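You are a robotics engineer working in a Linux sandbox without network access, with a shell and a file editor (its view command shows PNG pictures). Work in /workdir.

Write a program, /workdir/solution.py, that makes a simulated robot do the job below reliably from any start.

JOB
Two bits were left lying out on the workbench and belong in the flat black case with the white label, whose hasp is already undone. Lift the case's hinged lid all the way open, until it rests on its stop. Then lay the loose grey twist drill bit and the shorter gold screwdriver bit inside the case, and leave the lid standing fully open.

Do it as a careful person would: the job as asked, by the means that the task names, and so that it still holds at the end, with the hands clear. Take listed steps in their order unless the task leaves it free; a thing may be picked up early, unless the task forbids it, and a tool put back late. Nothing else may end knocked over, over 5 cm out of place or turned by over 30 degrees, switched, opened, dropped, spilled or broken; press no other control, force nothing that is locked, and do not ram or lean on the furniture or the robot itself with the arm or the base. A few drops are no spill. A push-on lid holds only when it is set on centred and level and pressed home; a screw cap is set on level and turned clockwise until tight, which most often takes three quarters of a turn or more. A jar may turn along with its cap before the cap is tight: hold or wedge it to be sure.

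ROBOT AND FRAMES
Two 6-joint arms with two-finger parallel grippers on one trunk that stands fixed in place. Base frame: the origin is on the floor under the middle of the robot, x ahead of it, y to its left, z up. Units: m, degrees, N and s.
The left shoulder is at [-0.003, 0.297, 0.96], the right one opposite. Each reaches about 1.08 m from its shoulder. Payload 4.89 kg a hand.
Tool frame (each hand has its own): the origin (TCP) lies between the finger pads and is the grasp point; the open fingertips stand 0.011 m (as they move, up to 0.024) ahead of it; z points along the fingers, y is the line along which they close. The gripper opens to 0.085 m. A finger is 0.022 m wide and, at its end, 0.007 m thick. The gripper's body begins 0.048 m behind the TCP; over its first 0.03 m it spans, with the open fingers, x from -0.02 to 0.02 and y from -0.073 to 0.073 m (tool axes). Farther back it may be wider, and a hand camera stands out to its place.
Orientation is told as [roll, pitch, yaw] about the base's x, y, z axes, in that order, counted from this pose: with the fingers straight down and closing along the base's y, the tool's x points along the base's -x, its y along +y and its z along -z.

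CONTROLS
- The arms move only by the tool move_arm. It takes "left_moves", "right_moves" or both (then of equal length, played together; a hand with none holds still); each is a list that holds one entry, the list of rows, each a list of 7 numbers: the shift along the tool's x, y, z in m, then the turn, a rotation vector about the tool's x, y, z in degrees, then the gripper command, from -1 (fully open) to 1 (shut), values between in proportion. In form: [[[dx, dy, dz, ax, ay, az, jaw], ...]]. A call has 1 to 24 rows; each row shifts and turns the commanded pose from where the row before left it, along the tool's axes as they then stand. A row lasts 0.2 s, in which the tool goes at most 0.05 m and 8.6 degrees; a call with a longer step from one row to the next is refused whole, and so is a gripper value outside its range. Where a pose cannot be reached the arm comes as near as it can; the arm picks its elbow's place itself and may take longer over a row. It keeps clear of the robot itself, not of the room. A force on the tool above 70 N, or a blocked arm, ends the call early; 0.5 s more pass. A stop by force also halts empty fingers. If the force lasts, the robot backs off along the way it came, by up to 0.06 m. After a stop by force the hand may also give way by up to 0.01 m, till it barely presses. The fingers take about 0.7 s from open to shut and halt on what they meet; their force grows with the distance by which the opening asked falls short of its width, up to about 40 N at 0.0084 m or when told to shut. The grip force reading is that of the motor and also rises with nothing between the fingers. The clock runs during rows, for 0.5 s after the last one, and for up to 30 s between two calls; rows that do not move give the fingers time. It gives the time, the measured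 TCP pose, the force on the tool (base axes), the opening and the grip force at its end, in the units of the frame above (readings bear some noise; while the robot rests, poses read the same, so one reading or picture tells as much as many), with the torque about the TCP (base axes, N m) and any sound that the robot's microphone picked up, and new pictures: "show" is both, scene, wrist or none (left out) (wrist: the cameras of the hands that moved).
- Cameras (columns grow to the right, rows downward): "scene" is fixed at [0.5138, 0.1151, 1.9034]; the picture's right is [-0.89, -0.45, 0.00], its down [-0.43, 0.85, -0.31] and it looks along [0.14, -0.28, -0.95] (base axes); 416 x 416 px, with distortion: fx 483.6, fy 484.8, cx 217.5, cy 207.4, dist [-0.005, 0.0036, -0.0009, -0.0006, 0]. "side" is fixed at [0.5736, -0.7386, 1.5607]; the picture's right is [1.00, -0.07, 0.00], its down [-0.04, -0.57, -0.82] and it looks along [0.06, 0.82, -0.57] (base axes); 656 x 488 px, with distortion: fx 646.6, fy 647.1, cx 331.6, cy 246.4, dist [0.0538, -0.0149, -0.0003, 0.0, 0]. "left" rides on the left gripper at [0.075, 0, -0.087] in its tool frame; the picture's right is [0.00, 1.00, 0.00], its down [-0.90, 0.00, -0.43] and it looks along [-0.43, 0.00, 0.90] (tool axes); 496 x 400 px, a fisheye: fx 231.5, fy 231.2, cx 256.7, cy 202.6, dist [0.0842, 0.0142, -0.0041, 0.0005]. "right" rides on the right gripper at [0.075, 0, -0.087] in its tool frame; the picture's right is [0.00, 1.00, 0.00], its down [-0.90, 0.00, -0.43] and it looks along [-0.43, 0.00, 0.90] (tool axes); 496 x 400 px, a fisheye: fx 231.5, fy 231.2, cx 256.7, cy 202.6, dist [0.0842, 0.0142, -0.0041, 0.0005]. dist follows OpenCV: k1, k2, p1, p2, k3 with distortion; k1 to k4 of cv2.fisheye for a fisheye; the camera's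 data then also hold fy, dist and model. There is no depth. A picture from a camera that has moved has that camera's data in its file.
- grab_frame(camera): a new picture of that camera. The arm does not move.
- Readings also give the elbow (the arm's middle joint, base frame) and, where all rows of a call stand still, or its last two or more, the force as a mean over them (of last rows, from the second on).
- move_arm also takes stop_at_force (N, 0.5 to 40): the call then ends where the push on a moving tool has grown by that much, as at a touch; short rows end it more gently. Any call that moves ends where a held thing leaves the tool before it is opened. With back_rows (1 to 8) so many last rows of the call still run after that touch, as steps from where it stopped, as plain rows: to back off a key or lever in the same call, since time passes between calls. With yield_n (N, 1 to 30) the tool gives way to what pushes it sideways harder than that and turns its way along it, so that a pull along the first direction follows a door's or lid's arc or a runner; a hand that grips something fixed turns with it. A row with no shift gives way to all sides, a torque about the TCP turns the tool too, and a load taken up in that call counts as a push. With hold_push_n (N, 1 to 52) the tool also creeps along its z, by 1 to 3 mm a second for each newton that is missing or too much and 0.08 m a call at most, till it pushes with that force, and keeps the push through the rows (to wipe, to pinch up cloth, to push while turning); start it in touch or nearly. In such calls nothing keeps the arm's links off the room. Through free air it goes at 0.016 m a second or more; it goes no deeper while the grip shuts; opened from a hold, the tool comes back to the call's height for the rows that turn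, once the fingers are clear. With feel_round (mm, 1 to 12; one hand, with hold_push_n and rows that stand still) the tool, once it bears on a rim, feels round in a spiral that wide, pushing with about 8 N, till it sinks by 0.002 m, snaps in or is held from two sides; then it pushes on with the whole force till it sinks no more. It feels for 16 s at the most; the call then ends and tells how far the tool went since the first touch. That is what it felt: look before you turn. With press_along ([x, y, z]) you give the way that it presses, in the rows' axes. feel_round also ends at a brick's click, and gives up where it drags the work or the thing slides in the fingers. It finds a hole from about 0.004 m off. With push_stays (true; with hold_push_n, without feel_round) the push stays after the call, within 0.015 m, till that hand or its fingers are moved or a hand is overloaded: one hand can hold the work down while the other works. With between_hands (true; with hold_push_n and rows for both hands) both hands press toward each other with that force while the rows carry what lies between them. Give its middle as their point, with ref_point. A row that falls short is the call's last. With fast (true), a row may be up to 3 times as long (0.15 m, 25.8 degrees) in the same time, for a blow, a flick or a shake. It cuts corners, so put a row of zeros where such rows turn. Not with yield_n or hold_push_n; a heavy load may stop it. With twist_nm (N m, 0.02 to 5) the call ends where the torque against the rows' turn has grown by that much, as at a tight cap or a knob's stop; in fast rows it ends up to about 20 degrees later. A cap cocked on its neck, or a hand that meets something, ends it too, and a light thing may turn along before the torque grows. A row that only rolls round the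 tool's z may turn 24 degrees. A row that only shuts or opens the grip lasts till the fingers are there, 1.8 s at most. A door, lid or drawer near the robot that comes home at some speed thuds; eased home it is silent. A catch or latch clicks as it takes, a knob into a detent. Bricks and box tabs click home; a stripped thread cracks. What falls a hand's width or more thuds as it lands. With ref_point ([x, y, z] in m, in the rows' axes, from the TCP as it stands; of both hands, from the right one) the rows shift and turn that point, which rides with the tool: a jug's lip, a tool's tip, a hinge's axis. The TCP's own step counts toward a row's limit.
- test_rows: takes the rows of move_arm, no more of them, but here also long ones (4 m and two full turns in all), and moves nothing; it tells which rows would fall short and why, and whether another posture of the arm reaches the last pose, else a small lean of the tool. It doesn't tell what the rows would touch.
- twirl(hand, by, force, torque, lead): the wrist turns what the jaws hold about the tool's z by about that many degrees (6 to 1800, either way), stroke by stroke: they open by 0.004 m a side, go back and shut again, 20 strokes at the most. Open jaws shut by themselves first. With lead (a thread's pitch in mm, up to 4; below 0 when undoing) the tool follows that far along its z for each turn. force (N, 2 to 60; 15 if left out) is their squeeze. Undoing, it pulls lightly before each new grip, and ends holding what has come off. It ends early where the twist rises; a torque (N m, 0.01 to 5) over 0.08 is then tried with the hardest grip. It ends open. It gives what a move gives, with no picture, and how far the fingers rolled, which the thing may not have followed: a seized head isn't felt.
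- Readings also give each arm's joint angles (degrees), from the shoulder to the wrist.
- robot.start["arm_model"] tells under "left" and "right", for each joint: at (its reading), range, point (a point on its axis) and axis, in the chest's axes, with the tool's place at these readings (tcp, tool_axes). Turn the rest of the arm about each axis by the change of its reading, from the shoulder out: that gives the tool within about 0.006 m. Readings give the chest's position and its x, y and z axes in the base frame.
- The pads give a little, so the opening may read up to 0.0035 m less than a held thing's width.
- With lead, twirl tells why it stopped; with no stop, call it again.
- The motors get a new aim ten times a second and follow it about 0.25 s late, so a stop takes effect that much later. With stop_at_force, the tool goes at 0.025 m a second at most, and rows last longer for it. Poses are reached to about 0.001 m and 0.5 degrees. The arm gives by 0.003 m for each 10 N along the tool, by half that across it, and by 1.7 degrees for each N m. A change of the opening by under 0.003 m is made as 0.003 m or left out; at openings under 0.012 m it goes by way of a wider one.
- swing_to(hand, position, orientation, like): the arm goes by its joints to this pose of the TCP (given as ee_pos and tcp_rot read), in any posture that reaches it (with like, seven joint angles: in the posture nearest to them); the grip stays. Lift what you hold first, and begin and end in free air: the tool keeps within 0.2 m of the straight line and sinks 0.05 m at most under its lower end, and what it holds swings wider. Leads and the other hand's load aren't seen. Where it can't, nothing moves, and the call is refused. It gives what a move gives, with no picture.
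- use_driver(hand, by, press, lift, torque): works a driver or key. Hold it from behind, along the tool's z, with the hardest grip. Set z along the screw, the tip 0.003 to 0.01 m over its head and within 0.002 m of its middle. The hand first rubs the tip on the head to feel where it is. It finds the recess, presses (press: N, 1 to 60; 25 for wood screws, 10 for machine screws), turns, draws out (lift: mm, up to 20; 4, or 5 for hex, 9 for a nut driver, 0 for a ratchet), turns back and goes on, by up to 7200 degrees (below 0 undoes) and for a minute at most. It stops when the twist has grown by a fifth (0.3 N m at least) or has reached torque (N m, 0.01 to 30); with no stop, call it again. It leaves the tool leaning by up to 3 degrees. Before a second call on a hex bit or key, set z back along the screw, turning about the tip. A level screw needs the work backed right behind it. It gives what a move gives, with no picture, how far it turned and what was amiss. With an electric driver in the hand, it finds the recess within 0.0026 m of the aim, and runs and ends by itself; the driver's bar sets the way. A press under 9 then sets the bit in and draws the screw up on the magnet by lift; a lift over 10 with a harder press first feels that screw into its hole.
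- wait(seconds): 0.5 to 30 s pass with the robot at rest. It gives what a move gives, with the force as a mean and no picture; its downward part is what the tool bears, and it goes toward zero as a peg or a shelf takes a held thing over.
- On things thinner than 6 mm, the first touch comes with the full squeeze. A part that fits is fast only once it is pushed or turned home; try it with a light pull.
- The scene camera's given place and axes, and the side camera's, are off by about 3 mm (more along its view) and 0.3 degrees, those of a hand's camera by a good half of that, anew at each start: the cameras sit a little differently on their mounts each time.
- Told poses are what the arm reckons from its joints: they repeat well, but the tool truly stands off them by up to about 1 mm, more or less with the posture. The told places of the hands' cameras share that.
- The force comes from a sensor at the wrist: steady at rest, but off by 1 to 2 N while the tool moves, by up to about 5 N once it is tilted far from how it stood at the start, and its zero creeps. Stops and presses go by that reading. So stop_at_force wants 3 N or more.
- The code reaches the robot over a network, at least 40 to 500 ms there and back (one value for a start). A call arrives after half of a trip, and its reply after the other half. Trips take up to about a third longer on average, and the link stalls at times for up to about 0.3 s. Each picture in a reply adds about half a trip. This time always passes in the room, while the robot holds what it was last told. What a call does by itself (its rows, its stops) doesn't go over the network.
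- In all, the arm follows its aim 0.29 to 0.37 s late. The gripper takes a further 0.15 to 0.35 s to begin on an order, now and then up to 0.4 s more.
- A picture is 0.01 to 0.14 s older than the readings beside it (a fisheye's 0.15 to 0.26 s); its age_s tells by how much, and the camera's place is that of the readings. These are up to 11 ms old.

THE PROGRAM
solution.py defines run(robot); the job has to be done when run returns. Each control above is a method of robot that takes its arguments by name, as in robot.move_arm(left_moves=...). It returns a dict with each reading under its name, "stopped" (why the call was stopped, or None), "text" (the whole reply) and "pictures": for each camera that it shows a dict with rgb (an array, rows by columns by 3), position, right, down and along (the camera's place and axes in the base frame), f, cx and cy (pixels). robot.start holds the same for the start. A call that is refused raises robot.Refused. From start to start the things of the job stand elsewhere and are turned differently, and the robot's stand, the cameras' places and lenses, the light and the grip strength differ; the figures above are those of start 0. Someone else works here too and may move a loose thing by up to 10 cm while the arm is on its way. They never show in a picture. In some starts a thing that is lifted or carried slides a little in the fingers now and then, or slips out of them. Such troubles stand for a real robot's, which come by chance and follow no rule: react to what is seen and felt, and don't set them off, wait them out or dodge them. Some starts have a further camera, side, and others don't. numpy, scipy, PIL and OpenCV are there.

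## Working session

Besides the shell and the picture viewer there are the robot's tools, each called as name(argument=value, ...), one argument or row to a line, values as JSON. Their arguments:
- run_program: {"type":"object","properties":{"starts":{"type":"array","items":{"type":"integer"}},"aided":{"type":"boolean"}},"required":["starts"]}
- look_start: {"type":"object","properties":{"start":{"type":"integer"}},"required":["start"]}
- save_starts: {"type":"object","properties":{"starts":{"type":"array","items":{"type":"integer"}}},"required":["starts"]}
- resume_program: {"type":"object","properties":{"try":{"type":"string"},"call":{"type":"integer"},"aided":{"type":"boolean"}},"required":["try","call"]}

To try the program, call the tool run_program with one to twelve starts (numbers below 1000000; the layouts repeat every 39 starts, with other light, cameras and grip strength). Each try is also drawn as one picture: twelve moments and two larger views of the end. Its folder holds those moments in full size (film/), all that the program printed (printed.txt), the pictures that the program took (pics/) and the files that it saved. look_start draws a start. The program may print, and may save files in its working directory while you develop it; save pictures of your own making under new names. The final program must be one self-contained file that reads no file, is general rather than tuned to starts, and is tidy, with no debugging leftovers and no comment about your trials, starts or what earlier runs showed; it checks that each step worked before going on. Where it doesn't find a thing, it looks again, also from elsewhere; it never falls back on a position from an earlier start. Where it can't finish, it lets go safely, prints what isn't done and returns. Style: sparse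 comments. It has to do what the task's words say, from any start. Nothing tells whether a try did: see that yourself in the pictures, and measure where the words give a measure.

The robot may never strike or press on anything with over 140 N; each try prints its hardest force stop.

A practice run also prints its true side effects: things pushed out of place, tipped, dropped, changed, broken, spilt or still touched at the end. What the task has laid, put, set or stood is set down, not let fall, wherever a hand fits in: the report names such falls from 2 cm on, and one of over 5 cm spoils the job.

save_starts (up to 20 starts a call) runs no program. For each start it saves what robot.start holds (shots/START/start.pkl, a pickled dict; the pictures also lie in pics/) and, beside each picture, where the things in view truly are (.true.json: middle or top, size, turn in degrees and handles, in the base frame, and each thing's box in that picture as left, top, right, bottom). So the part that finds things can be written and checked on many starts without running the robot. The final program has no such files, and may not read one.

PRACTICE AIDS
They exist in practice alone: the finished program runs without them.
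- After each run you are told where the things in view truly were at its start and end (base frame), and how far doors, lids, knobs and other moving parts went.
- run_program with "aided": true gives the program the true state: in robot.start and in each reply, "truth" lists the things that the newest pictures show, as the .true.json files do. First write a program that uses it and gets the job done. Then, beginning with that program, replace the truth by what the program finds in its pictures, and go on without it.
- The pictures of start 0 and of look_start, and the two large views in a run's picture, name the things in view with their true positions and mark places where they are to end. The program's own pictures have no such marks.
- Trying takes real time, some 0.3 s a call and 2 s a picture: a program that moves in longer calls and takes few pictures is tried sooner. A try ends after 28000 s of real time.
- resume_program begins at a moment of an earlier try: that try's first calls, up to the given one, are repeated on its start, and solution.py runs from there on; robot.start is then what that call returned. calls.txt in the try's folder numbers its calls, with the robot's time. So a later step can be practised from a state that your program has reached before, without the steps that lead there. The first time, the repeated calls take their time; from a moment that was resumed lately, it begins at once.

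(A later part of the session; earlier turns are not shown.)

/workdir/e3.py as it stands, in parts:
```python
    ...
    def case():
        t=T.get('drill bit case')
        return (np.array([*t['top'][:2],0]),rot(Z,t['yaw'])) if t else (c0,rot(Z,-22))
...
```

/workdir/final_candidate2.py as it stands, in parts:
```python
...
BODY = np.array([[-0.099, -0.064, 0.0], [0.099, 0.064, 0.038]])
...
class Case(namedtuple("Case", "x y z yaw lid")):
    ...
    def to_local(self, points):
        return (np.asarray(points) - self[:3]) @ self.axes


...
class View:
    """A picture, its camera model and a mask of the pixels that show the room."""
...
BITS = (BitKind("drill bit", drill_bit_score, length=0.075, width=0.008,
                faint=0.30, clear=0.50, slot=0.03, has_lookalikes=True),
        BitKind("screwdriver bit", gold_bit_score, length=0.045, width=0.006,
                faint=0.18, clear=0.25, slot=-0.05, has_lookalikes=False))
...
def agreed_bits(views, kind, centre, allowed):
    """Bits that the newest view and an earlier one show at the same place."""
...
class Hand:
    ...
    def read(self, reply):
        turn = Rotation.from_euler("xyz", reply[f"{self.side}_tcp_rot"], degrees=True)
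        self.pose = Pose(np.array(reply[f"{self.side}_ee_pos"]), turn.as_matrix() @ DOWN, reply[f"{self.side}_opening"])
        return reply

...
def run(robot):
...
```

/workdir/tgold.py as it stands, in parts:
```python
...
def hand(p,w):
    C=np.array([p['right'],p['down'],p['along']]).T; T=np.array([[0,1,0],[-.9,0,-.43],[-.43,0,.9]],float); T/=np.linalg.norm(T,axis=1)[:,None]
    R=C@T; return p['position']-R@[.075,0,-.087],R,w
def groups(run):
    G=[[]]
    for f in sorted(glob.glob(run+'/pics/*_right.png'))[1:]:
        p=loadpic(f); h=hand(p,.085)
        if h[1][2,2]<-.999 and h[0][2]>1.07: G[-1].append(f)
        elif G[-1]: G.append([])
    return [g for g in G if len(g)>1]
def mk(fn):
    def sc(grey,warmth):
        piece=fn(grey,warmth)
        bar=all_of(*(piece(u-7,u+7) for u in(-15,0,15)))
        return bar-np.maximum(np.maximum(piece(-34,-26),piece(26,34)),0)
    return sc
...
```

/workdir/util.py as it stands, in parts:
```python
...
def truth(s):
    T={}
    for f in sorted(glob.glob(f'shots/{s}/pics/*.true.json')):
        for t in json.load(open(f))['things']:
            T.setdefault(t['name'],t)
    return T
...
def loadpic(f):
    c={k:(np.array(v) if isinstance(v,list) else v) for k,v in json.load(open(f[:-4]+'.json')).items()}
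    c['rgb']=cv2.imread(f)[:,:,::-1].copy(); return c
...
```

run_program(
  starts=[2000,2003,2006,2009,2012,2015,2018,2021,2024,2027,2030,2033],
)

```text
start 2000: the program ran to its end; ended at 195 s after 86 calls; force stops 0; side effects: none; picture: runs/035_start2000/film.png
truly, at the start (base frame, m): drill bit case lid middle [0.805, 0.004, 0.945], turned to 0.2 degrees (shut 0.0, open 110.0); drill bit middle [0.613, -0.068, 0.904], turned -28.0 degrees; drill bit case top [0.805, 0.005, 0.905], turned -22.0 degrees; driver bit middle [0.645, 0.131, 0.902], turned -77.0 degrees; long treated stud middle [0.654, 0.325, 1.101], turned -1.0 degrees
truly, at the end (base frame, m): drill bit case lid middle [0.841, 0.092, 0.999], turned to 110.0 degrees (shut 0.0, open 110.0); drill bit middle [0.831, -0.006, 0.909], turned -23.0 degrees; drill bit case top [0.805, 0.006, 0.905], turned -22.0 degrees; driver bit middle [0.759, 0.022, 0.908], turned 158.0 degrees; long treated stud middle [0.654, 0.325, 1.101], turned -1.0 degrees
truly, parts that move: drill bit case lid turns from 0 (shut) to 110 (open) degrees: 0.2 at the start, -0 to 110 on the way, 110 at the end; drill bit case hasp turns from 0 (shut) to 80 (open) degrees: 80 at the start, 80 to 80 on the way, 80 at the end; dry lube can nozzle slides from 0 (shut) to 4 (open) mm: -0 at the start, -0 to -0 on the way, -0 at the end
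Done: the lid stands open and both bits lie in the case.

start 2003: the program ran to its end; ended at 194 s after 88 calls; force stops 0; side effects: none; picture: runs/035_start2003/film.png
truly, at the start (base frame, m): drill bit case lid middle [0.755, 0.004, 0.945], turned to 0.2 degrees (shut 0.0, open 110.0); drill bit middle [0.572, -0.085, 0.904], turned -165.0 degrees; drill bit case top [0.755, 0.005, 0.905], turned -22.0 degrees; driver bit middle [0.586, 0.095, 0.902], turned -166.0 degrees; long treated stud middle [0.604, 0.325, 1.101], turned -1.0 degrees; spray gun cup middle [0.723, 0.252, 0.952], turned -30.0 degrees; pine offcut middle [0.71, 0.155, 0.916], turned -20.0 degrees; insulating tape roll middle [0.625, -0.155, 0.909], turned 0.0 degrees
truly, at the end (base frame, m): drill bit case lid middle [0.791, 0.091, 0.999], turned to 110.0 degrees (shut 0.0, open 110.0); drill bit middle [0.782, -0.006, 0.909], turned 157.0 degrees; drill bit case top [0.755, 0.005, 0.905], turned -22.0 degrees; driver bit middle [0.707, 0.024, 0.908], turned 157.0 degrees; long treated stud middle [0.604, 0.325, 1.101], turned -1.0 degrees; insulating tape roll middle [0.625, -0.155, 0.909], turned 0.0 degrees
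truly, parts that move: drill bit case lid turns from 0 (shut) to 110 (open) degrees: 0.2 at the start, -0 to 110 on the way, 110 at the end; drill bit case hasp turns from 0 (shut) to 80 (open) degrees: 80 at the start, 80 to 80 on the way, 80 at the end; steel hinge leaf turns from 0 (shut) to 175 (open) degrees: 0 at the start, 0 to 0 on the way, 0 at the end
Done: the lid stands open and both bits lie in the case.

start 2006: the program ran to its end; ended at 164 s after 71 calls; force stops 0; side effects: none; picture: runs/035_start2006/film.png
truly, at the start (base frame, m): drill bit case lid middle [0.755, 0.004, 0.945], turned to 0.2 degrees (shut 0.0, open 110.0); drill bit middle [0.542, -0.09, 0.904], turned 98.0 degrees; drill bit case top [0.755, 0.005, 0.905], turned -22.0 degrees; driver bit middle [0.586, 0.098, 0.902], turned 160.0 degrees; long treated stud middle [0.604, 0.325, 1.101], turned -1.0 degrees; insulating tape roll middle [0.625, -0.155, 0.909], turned 0.0 degrees; exterior wood glue bottle middle [0.722, -0.305, 1.01], turned -50.0 degrees; drill bit case hasp middle [0.723, -0.074, 0.946], turned to 80.0 degrees (shut 0.0, open 80.0); maple offcut middle [0.705, -0.21, 0.906], turned -30.0 degrees; spray gun cup middle [0.723, 0.252, 0.952], turned -30.0 degrees; pine offcut middle [0.71, 0.155, 0.916], turned -20.0 degrees
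truly, at the end (base frame, m): drill bit case lid middle [0.792, 0.092, 0.999], turned to 110.0 degrees (shut 0.0, open 110.0); drill bit middle [0.783, -0.007, 0.909], turned -23.0 degrees; drill bit case top [0.755, 0.006, 0.905], turned -23.0 degrees; driver bit middle [0.705, 0.027, 0.908], turned 157.0 degrees; long treated stud middle [0.604, 0.325, 1.101], turned -1.0 degrees; insulating tape roll middle [0.625, -0.155, 0.909], turned 0.0 degrees; exterior wood glue bottle middle [0.722, -0.305, 1.01], turned -50.0 degrees; maple offcut middle [0.705, -0.21, 0.906], turned -30.0 degrees; drill bit middle [0.702, -0.004, 0.909], turned -23.0 degrees
truly, parts that move: drill bit case lid turns from 0 (shut) to 110 (open) degrees: 0.2 at the start, -0 to 110 on the way, 110 at the end; drill bit case hasp turns from 0 (shut) to 80 (open) degrees: 80 at the start, 80 to 80 on the way, 80 at the end; steel hinge leaf turns from 0 (shut) to 175 (open) degrees: 0 at the start, 0 to 0 on the way, 0 at the end
Done: the lid stands open and both bits lie in the case.

start 2009: the program ran to its end; ended at 246 s after 107 calls; force stops 0; side effects: none; picture: runs/035_start2009/film.png
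truly, at the start (base frame, m): drill bit case lid middle [0.805, 0.054, 0.945], turned to 0.2 degrees (shut 0.0, open 110.0); drill bit middle [0.631, -0.023, 0.904], turned 134.0 degrees; drill bit case top [0.805, 0.055, 0.905], turned -22.0 degrees; driver bit middle [0.634, 0.182, 0.902], turned -31.0 degrees; long treated stud middle [0.654, 0.375, 1.101], turned -1.0 degrees; insulating tape roll middle [0.675, -0.105, 0.909], turned 0.0 degrees
truly, at the end (base frame, m): drill bit case lid middle [0.853, 0.134, 0.999], turned to 110.0 degrees (shut 0.0, open 110.0); drill bit middle [0.839, 0.038, 0.909], turned 156.0 degrees; drill bit case top [0.813, 0.049, 0.905], turned -25.0 degrees; driver bit middle [0.762, 0.075, 0.908], turned -23.0 degrees; long treated stud middle [0.654, 0.375, 1.101], turned -1.0 degrees; insulating tape roll middle [0.675, -0.105, 0.909], turned 0.0 degrees
truly, parts that move: drill bit case lid turns from 0 (shut) to 110 (open) degrees: 0.2 at the start, -0 to 110 on the way, 110 at the end; drill bit case hasp turns from 0 (shut) to 80 (open) degrees: 80 at the start, 80 to 80 on the way, 80 at the end; steel hinge leaf turns from 0 (shut) to 175 (open) degrees: 0 at the start, 0 to 0 on the way, 0 at the end
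Done: the lid stands open and both bits lie in the case.

start 2012: the program ran to its end; ended at 158 s after 71 calls; force stops 0; side effects: none; picture: runs/035_start2012/film.png
truly, at the start (base frame, m): drill bit case lid middle [0.805, 0.054, 0.945], turned to 0.2 degrees (shut 0.0, open 110.0); drill bit middle [0.6, -0.031, 0.904], turned 55.0 degrees; drill bit case top [0.805, 0.055, 0.905], turned -22.0 degrees; driver bit middle [0.655, 0.174, 0.902], turned -102.0 degrees; long treated stud middle [0.654, 0.375, 1.101], turned -1.0 degrees
truly, at the end (base frame, m): drill bit case lid middle [0.841, 0.141, 0.999], turned to 110.0 degrees (shut 0.0, open 110.0); drill bit middle [0.832, 0.041, 0.909], turned -21.0 degrees; drill bit case top [0.805, 0.055, 0.905], turned -22.0 degrees; driver bit middle [0.755, 0.074, 0.908], turned 158.0 degrees; long treated stud middle [0.654, 0.375, 1.101], turned -1.0 degrees
truly, parts that move: drill bit case lid turns from 0 (shut) to 110 (open) degrees: 0.2 at the start, -0 to 110 on the way, 110 at the end; drill bit case hasp turns from 0 (shut) to 80 (open) degrees: 80 at the start, 80 to 80 on the way, 80 at the end; steel hinge leaf turns from 0 (shut) to 175 (open) degrees: 0 at the start, 0 to 0 on the way, 0 at the end
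Done: the lid stands open and both bits lie in the case.

start 2015: the program ran to its end; ended at 175 s after 71 calls; force stops 0; side effects: none; picture: runs/035_start2015/film.png
truly, at the start (base frame, m): drill bit case lid middle [0.805, -0.046, 0.945], turned to 0.2 degrees (shut 0.0, open 110.0); drill bit middle [0.61, -0.126, 0.904], turned -46.0 degrees; drill bit case top [0.805, -0.045, 0.905], turned -22.0 degrees; driver bit middle [0.651, 0.039, 0.902], turned -97.0 degrees; long treated stud middle [0.654, 0.275, 1.101], turned -1.0 degrees; insulating tape roll middle [0.675, -0.205, 0.909], turned 0.0 degrees; drill bit case hasp middle [0.773, -0.124, 0.946], turned to 80.0 degrees (shut 0.0, open 80.0); exterior wood glue bottle middle [0.772, -0.355, 1.01], turned -50.0 degrees
truly, at the end (base frame, m): drill bit case lid middle [0.842, 0.042, 0.999], turned to 110.0 degrees (shut 0.0, open 110.0); drill bit middle [0.828, -0.056, 0.909], turned -23.0 degrees; drill bit case top [0.805, -0.044, 0.905], turned -23.0 degrees; driver bit middle [0.753, -0.025, 0.908], turned 158.0 degrees; long treated stud middle [0.654, 0.275, 1.101], turned -1.0 degrees; insulating tape roll middle [0.675, -0.205, 0.909], turned 0.0 degrees; exterior wood glue bottle middle [0.772, -0.355, 1.01], turned -50.0 degrees
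truly, parts that move: drill bit case lid turns from 0 (shut) to 110 (open) degrees: 0.2 at the start, -0 to 110 on the way, 110 at the end; drill bit case hasp turns from 0 (shut) to 80 (open) degrees: 80 at the start, 80 to 80 on the way, 80 at the end; steel hinge leaf turns from 0 (shut) to 175 (open) degrees: 0 at the start, 0 to 0 on the way, 0 at the end
Done: the lid stands open and both bits lie in the case.

start 2018: the program ran to its end; ended at 233 s after 104 calls; force stops 0; side effects: none; picture: runs/035_start2018/film.png
truly, at the start (base frame, m): drill bit case lid middle [0.755, 0.004, 0.945], turned to 0.2 degrees (shut 0.0, open 110.0); drill bit middle [0.61, -0.08, 0.904], turned 90.0 degrees; drill bit case top [0.755, 0.005, 0.905], turned -22.0 degrees; driver bit middle [0.578, 0.137, 0.902], turned -41.0 degrees; long treated stud middle [0.604, 0.325, 1.101], turned -1.0 degrees
truly, at the end (base frame, m): drill bit case lid middle [0.792, 0.093, 0.999], turned to 110.0 degrees (shut 0.0, open 110.0); drill bit middle [0.782, -0.004, 0.909], turned -23.0 degrees; drill bit case top [0.755, 0.008, 0.905], turned -23.0 degrees; driver bit middle [0.713, 0.026, 0.908], turned -23.0 degrees; long treated stud middle [0.604, 0.325, 1.101], turned -1.0 degrees
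truly, parts that move: drill bit case lid turns from 0 (shut) to 110 (open) degrees: 0.2 at the start, -0 to 110 on the way, 110 at the end; drill bit case hasp turns from 0 (shut) to 80 (open) degrees: 80 at the start, 80 to 80 on the way, 80 at the end
Done: the lid stands open and both bits lie in the case.

start 2021: the program ran to its end; ended at 258 s after 105 calls; force stops 0; side effects: none; picture: runs/035_start2021/film.png
truly, at the start (base frame, m): drill bit case lid middle [0.855, -0.046, 0.945], turned to 0.2 degrees (shut 0.0, open 110.0); drill bit middle [0.645, -0.165, 0.904], turned -91.0 degrees; drill bit case top [0.855, -0.045, 0.905], turned -22.0 degrees; driver bit middle [0.685, 0.034, 0.902], turned 120.0 degrees; long treated stud middle [0.704, 0.275, 1.101], turned -1.0 degrees; insulating tape roll middle [0.725, -0.205, 0.909], turned 0.0 degrees; exterior wood glue bottle middle [0.822, -0.355, 1.01], turned -50.0 degrees
truly, at the end (base frame, m): drill bit case lid middle [0.892, 0.042, 0.999], turned to 110.0 degrees (shut 0.0, open 110.0); drill bit middle [0.882, -0.056, 0.909], turned 158.0 degrees; drill bit case top [0.855, -0.044, 0.905], turned -23.0 degrees; driver bit middle [0.805, -0.025, 0.908], turned 158.0 degrees; long treated stud middle [0.704, 0.275, 1.101], turned -1.0 degrees; insulating tape roll middle [0.725, -0.205, 0.909], turned 0.0 degrees; exterior wood glue bottle middle [0.822, -0.355, 1.01], turned -50.0 degrees
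truly, parts that move: drill bit case lid turns from 0 (shut) to 110 (open) degrees: 0.2 at the start, -0 to 110 on the way, 110 at the end; drill bit case hasp turns from 0 (shut) to 80 (open) degrees: 80 at the start, 80 to 80 on the way, 80 at the end; steel hinge leaf turns from 0 (shut) to 175 (open) degrees: 0 at the start, 0 to 0 on the way, 0 at the end
Done: the lid stands open and both bits lie in the case.

start 2024: the program ran to its end; ended at 168 s after 71 calls; force stops 0; side effects: none; picture: runs/035_start2024/film.png
truly, at the start (base frame, m): drill bit case lid middle [0.755, 0.004, 0.945], turned to 0.2 degrees (shut 0.0, open 110.0); drill bit middle [0.559, -0.097, 0.904], turned -79.0 degrees; drill bit case top [0.755, 0.005, 0.905], turned -22.0 degrees; driver bit middle [0.585, 0.092, 0.902], turned 110.0 degrees; long treated stud middle [0.604, 0.325, 1.101], turned -1.0 degrees
truly, at the end (base frame, m): drill bit case lid middle [0.791, 0.092, 0.999], turned to 110.0 degrees (shut 0.0, open 110.0); drill bit middle [0.785, -0.006, 0.909], turned 157.0 degrees; drill bit case top [0.755, 0.006, 0.905], turned -23.0 degrees; driver bit middle [0.712, 0.024, 0.908], turned -23.0 degrees; long treated stud middle [0.604, 0.325, 1.101], turned -1.0 degrees
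truly, parts that move: drill bit case lid turns from 0 (shut) to 110 (open) degrees: 0.2 at the start, -0 to 110 on the way, 110 at the end; drill bit case hasp turns from 0 (shut) to 80 (open) degrees: 80 at the start, 80 to 80 on the way, 80 at the end; steel hinge leaf turns from 0 (shut) to 175 (open) degrees: 0 at the start, 0 to 0 on the way, 0 at the end
Done: the lid stands open and both bits lie in the case.

start 2027: the program ran to its end; ended at 192 s after 88 calls; force stops 0; side effects: none; picture: runs/035_start2027/film.png
truly, at the start (base frame, m): drill bit case lid middle [0.805, 0.004, 0.945], turned to 0.2 degrees (shut 0.0, open 110.0); drill bit middle [0.66, -0.08, 0.904], turned 90.0 degrees; drill bit case top [0.805, 0.005, 0.905], turned -22.0 degrees; driver bit middle [0.655, 0.132, 0.902], turned -54.0 degrees; exterior wood glue bottle middle [0.772, -0.305, 1.01], turned -50.0 degrees; insulating tape roll middle [0.675, -0.155, 0.909], turned 0.0 degrees; long treated stud middle [0.654, 0.325, 1.101], turned -1.0 degrees; maple offcut middle [0.755, -0.21, 0.906], turned -30.0 degrees; drill bit case hasp middle [0.773, -0.074, 0.946], turned to 80.0 degrees (shut 0.0, open 80.0)
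truly, at the end (base frame, m): drill bit case lid middle [0.842, 0.092, 0.999], turned to 110.0 degrees (shut 0.0, open 110.0); drill bit middle [0.835, -0.006, 0.909], turned -24.0 degrees; drill bit case top [0.805, 0.006, 0.905], turned -23.0 degrees; driver bit middle [0.763, 0.024, 0.908], turned -23.0 degrees; exterior wood glue bottle middle [0.772, -0.305, 1.01], turned -50.0 degrees; insulating tape roll middle [0.675, -0.155, 0.909], turned 0.0 degrees; long treated stud middle [0.654, 0.325, 1.101], turned -1.0 degrees; maple offcut middle [0.755, -0.21, 0.906], turned -30.0 degrees
truly, parts that move: drill bit case lid turns from 0 (shut) to 110 (open) degrees: 0.2 at the start, -0 to 110 on the way, 110 at the end; drill bit case hasp turns from 0 (shut) to 80 (open) degrees: 80 at the start, 80 to 80 on the way, 80 at the end; steel hinge leaf turns from 0 (shut) to 175 (open) degrees: 0 at the start, 0 to 0 on the way, 0 at the end
Done: the lid stands open and both bits lie in the case.

start 2030: the program ran to its end; ended at 157 s after 71 calls; force stops 0; side effects: none; picture: runs/035_start2030/film.png
truly, at the start (base frame, m): drill bit case lid middle [0.855, -0.046, 0.945], turned to 0.2 degrees (shut 0.0, open 110.0); drill bit middle [0.678, -0.128, 0.904], turned 132.0 degrees; drill bit case top [0.855, -0.045, 0.905], turned -22.0 degrees; driver bit middle [0.676, 0.064, 0.902], turned -74.0 degrees; long treated stud middle [0.704, 0.275, 1.101], turned -1.0 degrees
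truly, at the end (base frame, m): drill bit case lid middle [0.891, 0.041, 0.999], turned to 110.0 degrees (shut 0.0, open 110.0); drill bit middle [0.879, -0.056, 0.909], turned 157.0 degrees; drill bit case top [0.855, -0.045, 0.905], turned -22.0 degrees; driver bit middle [0.805, -0.025, 0.908], turned 158.0 degrees; long treated stud middle [0.704, 0.275, 1.101], turned -1.0 degrees
truly, parts that move: drill bit case lid turns from 0 (shut) to 110 (open) degrees: 0.2 at the start, -0 to 110 on the way, 110 at the end; drill bit case hasp turns from 0 (shut) to 80 (open) degrees: 80 at the start, 80 to 80 on the way, 80 at the end; steel hinge leaf turns from 0 (shut) to 175 (open) degrees: 0 at the start, 0 to 0 on the way, 0 at the end
Done: the lid stands open and both bits lie in the case.

start 2033: the program ran to its end; ended at 179 s after 73 calls; force stops 0; side effects: none; picture: runs/035_start2033/film.png
truly, at the start (base frame, m): drill bit case lid middle [0.755, 0.004, 0.945], turned to 0.2 degrees (shut 0.0, open 110.0); drill bit middle [0.545, -0.106, 0.904], turned -59.0 degrees; drill bit case top [0.755, 0.005, 0.905], turned -22.0 degrees; driver bit middle [0.57, 0.118, 0.902], turned -45.0 degrees; long treated stud middle [0.604, 0.325, 1.101], turned -1.0 degrees; insulating tape roll middle [0.625, -0.155, 0.909], turned 0.0 degrees; exterior wood glue bottle middle [0.722, -0.305, 1.01], turned -50.0 degrees; drill bit case hasp middle [0.723, -0.074, 0.946], turned to 80.0 degrees (shut 0.0, open 80.0); maple offcut middle [0.705, -0.21, 0.906], turned -30.0 degrees
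truly, at the end (base frame, m): drill bit case lid middle [0.791, 0.091, 0.999], turned to 110.0 degrees (shut 0.0, open 110.0); drill bit middle [0.777, -0.007, 0.909], turned -22.0 degrees; drill bit case top [0.755, 0.006, 0.905], turned -22.0 degrees; driver bit middle [0.707, 0.023, 0.908], turned -23.0 degrees; long treated stud middle [0.604, 0.325, 1.101], turned -1.0 degrees; insulating tape roll middle [0.625, -0.155, 0.909], turned 0.0 degrees; exterior wood glue bottle middle [0.722, -0.305, 1.01], turned -50.0 degrees; maple offcut middle [0.705, -0.21, 0.906], turned -30.0 degrees
truly, parts that move: drill bit case lid turns from 0 (shut) to 110 (open) degrees: 0.2 at the start, -0 to 110 on the way, 110 at the end; drill bit case hasp turns from 0 (shut) to 80 (open) degrees: 80 at the start, 80 to 80 on the way, 80 at the end; steel hinge leaf turns from 0 (shut) to 175 (open) degrees: 0 at the start, 0 to 0 on the way, 0 at the end
Done: the lid stands open and both bits lie in the case.
```

```bash
cd /workdir && cat > tretry.py <<'E'
exec(open('tgold.py').read().split("def mk(fn)")[0])
def job(run):
    C=[l.split() for l in open(run+'/calls.txt')]; names=''.join(c[3][0] for c in C)
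    import re
    att=[len(m.group(1)) for m in re.finditer(r't+(m+)g',names)]
    if len(att)<=2: return None
    s=int(run.split('start')[1])%39; c=np.array(truth(s)['drill bit case lid']['centre']); case=Case(c[0],c[1]+.001,.9,-22,110)
    def outside(P): return (np.abs(case.to_local(P)[...,:2])>BODY[1,:2]).any(-1)
    o=f'{run[9:]} moves/attempt {att}'
    for g in groups(run):
        P=[loadpic(f) for f in g]; views=[View(p,hand(p,.085)) for p in P]; o+='\n    '
        for kind in BITS:
            b=max(agreed_bits(views,kind,np.r_[hand(P[-1],.085)[0][:2],.9+kind.width/2],outside),key=lambda b:b.score,default=None)
            o+=f' {kind.name[:5]} '+(f'{b.point[:2].round(3)} {b.score:.2f}' if b and b.score>kind.clear else '-')
    return o
if __name__=='__main__':
    for r in Pool(2).map(job,sorted(glob.glob('runs/035_*'))):
        if r: print(r)
E
python3 tretry.py; cmp solution.py final_candidate2.py && cmp solution.py runs/035_start2033/solution.py && echo same
```

```text
start2000 moves/attempt [8, 14, 14]
     drill [ 0.616 -0.069] 0.74 screw [0.645 0.132] 0.66
     drill [ 0.682 -0.071] 0.62 screw [0.645 0.131] 0.71
     drill - screw [0.646 0.13 ] 0.67
start2003 moves/attempt [9, 14, 14]
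     drill [ 0.575 -0.087] 0.56 screw [0.591 0.093] 0.85
     drill [ 0.574 -0.091] 0.54 screw [0.591 0.094] 0.86
     drill - screw [0.591 0.094] 0.82
start2009 moves/attempt [14, 8, 9, 14]
     drill [ 0.633 -0.023] 0.78 screw -
     drill - screw [0.632 0.185] 0.69
     drill - screw [0.687 0.215] 0.43
     drill - screw [0.682 0.229] 0.39
start2018 moves/attempt [8, 9, 14, 14]
     drill [ 0.609 -0.082] 0.86 screw -
     drill [ 0.55  -0.065] 0.76 screw -
     drill [ 0.576 -0.06 ] 0.64 screw -
     drill - screw [0.573 0.14 ] 0.58
start2021 moves/attempt [14, 9, 9, 14]
     drill [ 0.646 -0.168] 0.72 screw [0.687 0.032] 0.56
     drill - screw [0.687 0.03 ] 0.59
     drill - screw [0.736 0.001] 0.57
     drill - screw [0.742 0.031] 0.90
start2027 moves/attempt [8, 14, 14]
     drill [ 0.66  -0.083] 0.73 screw -
     drill [ 0.656 -0.006] 0.74 screw -
     drill - screw [0.651 0.136] 0.39
same
```

View /workdir/runs/035_start2009/film.png

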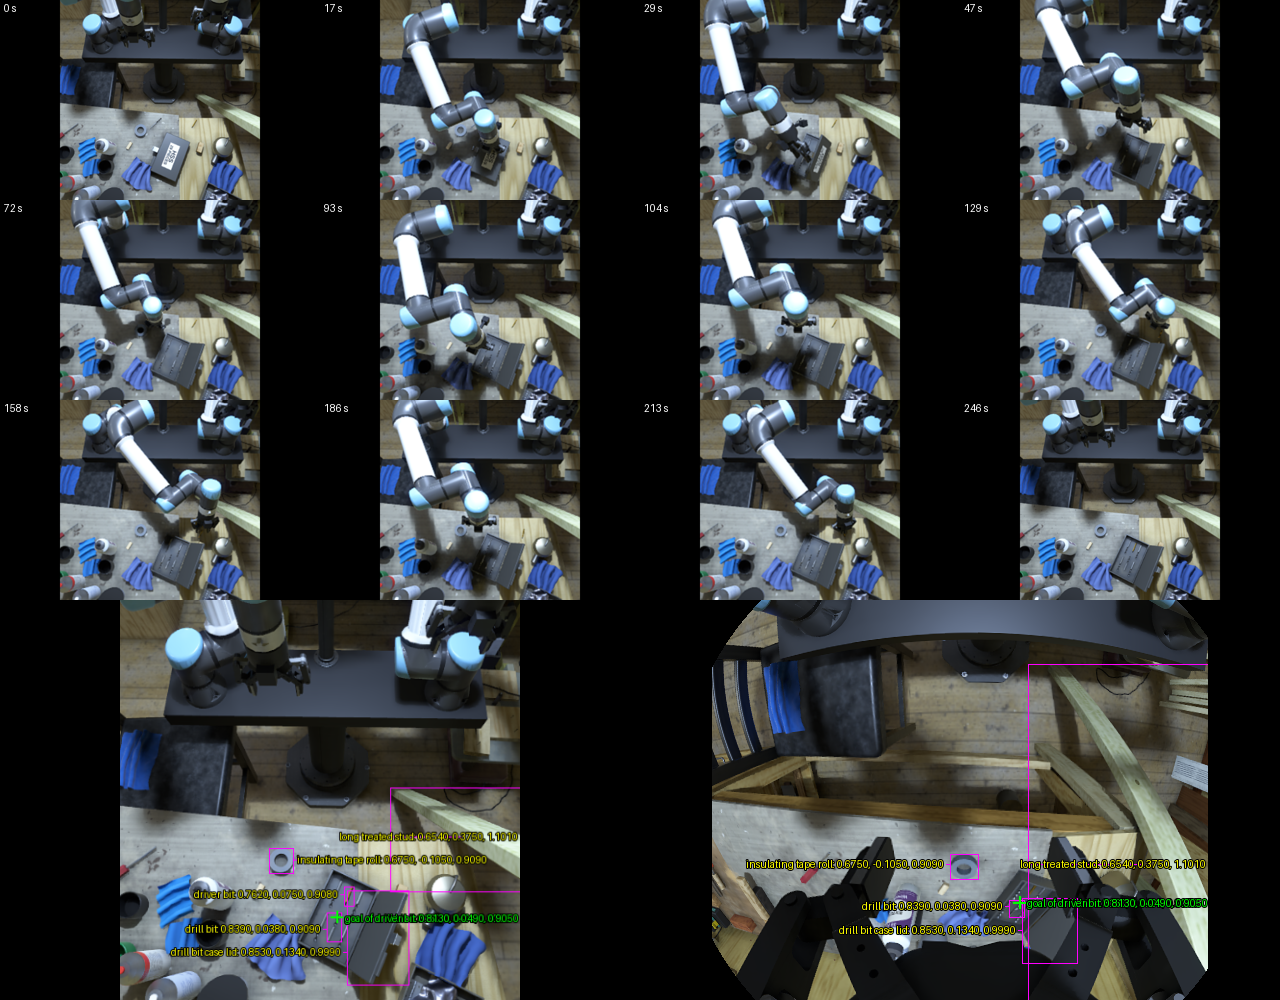

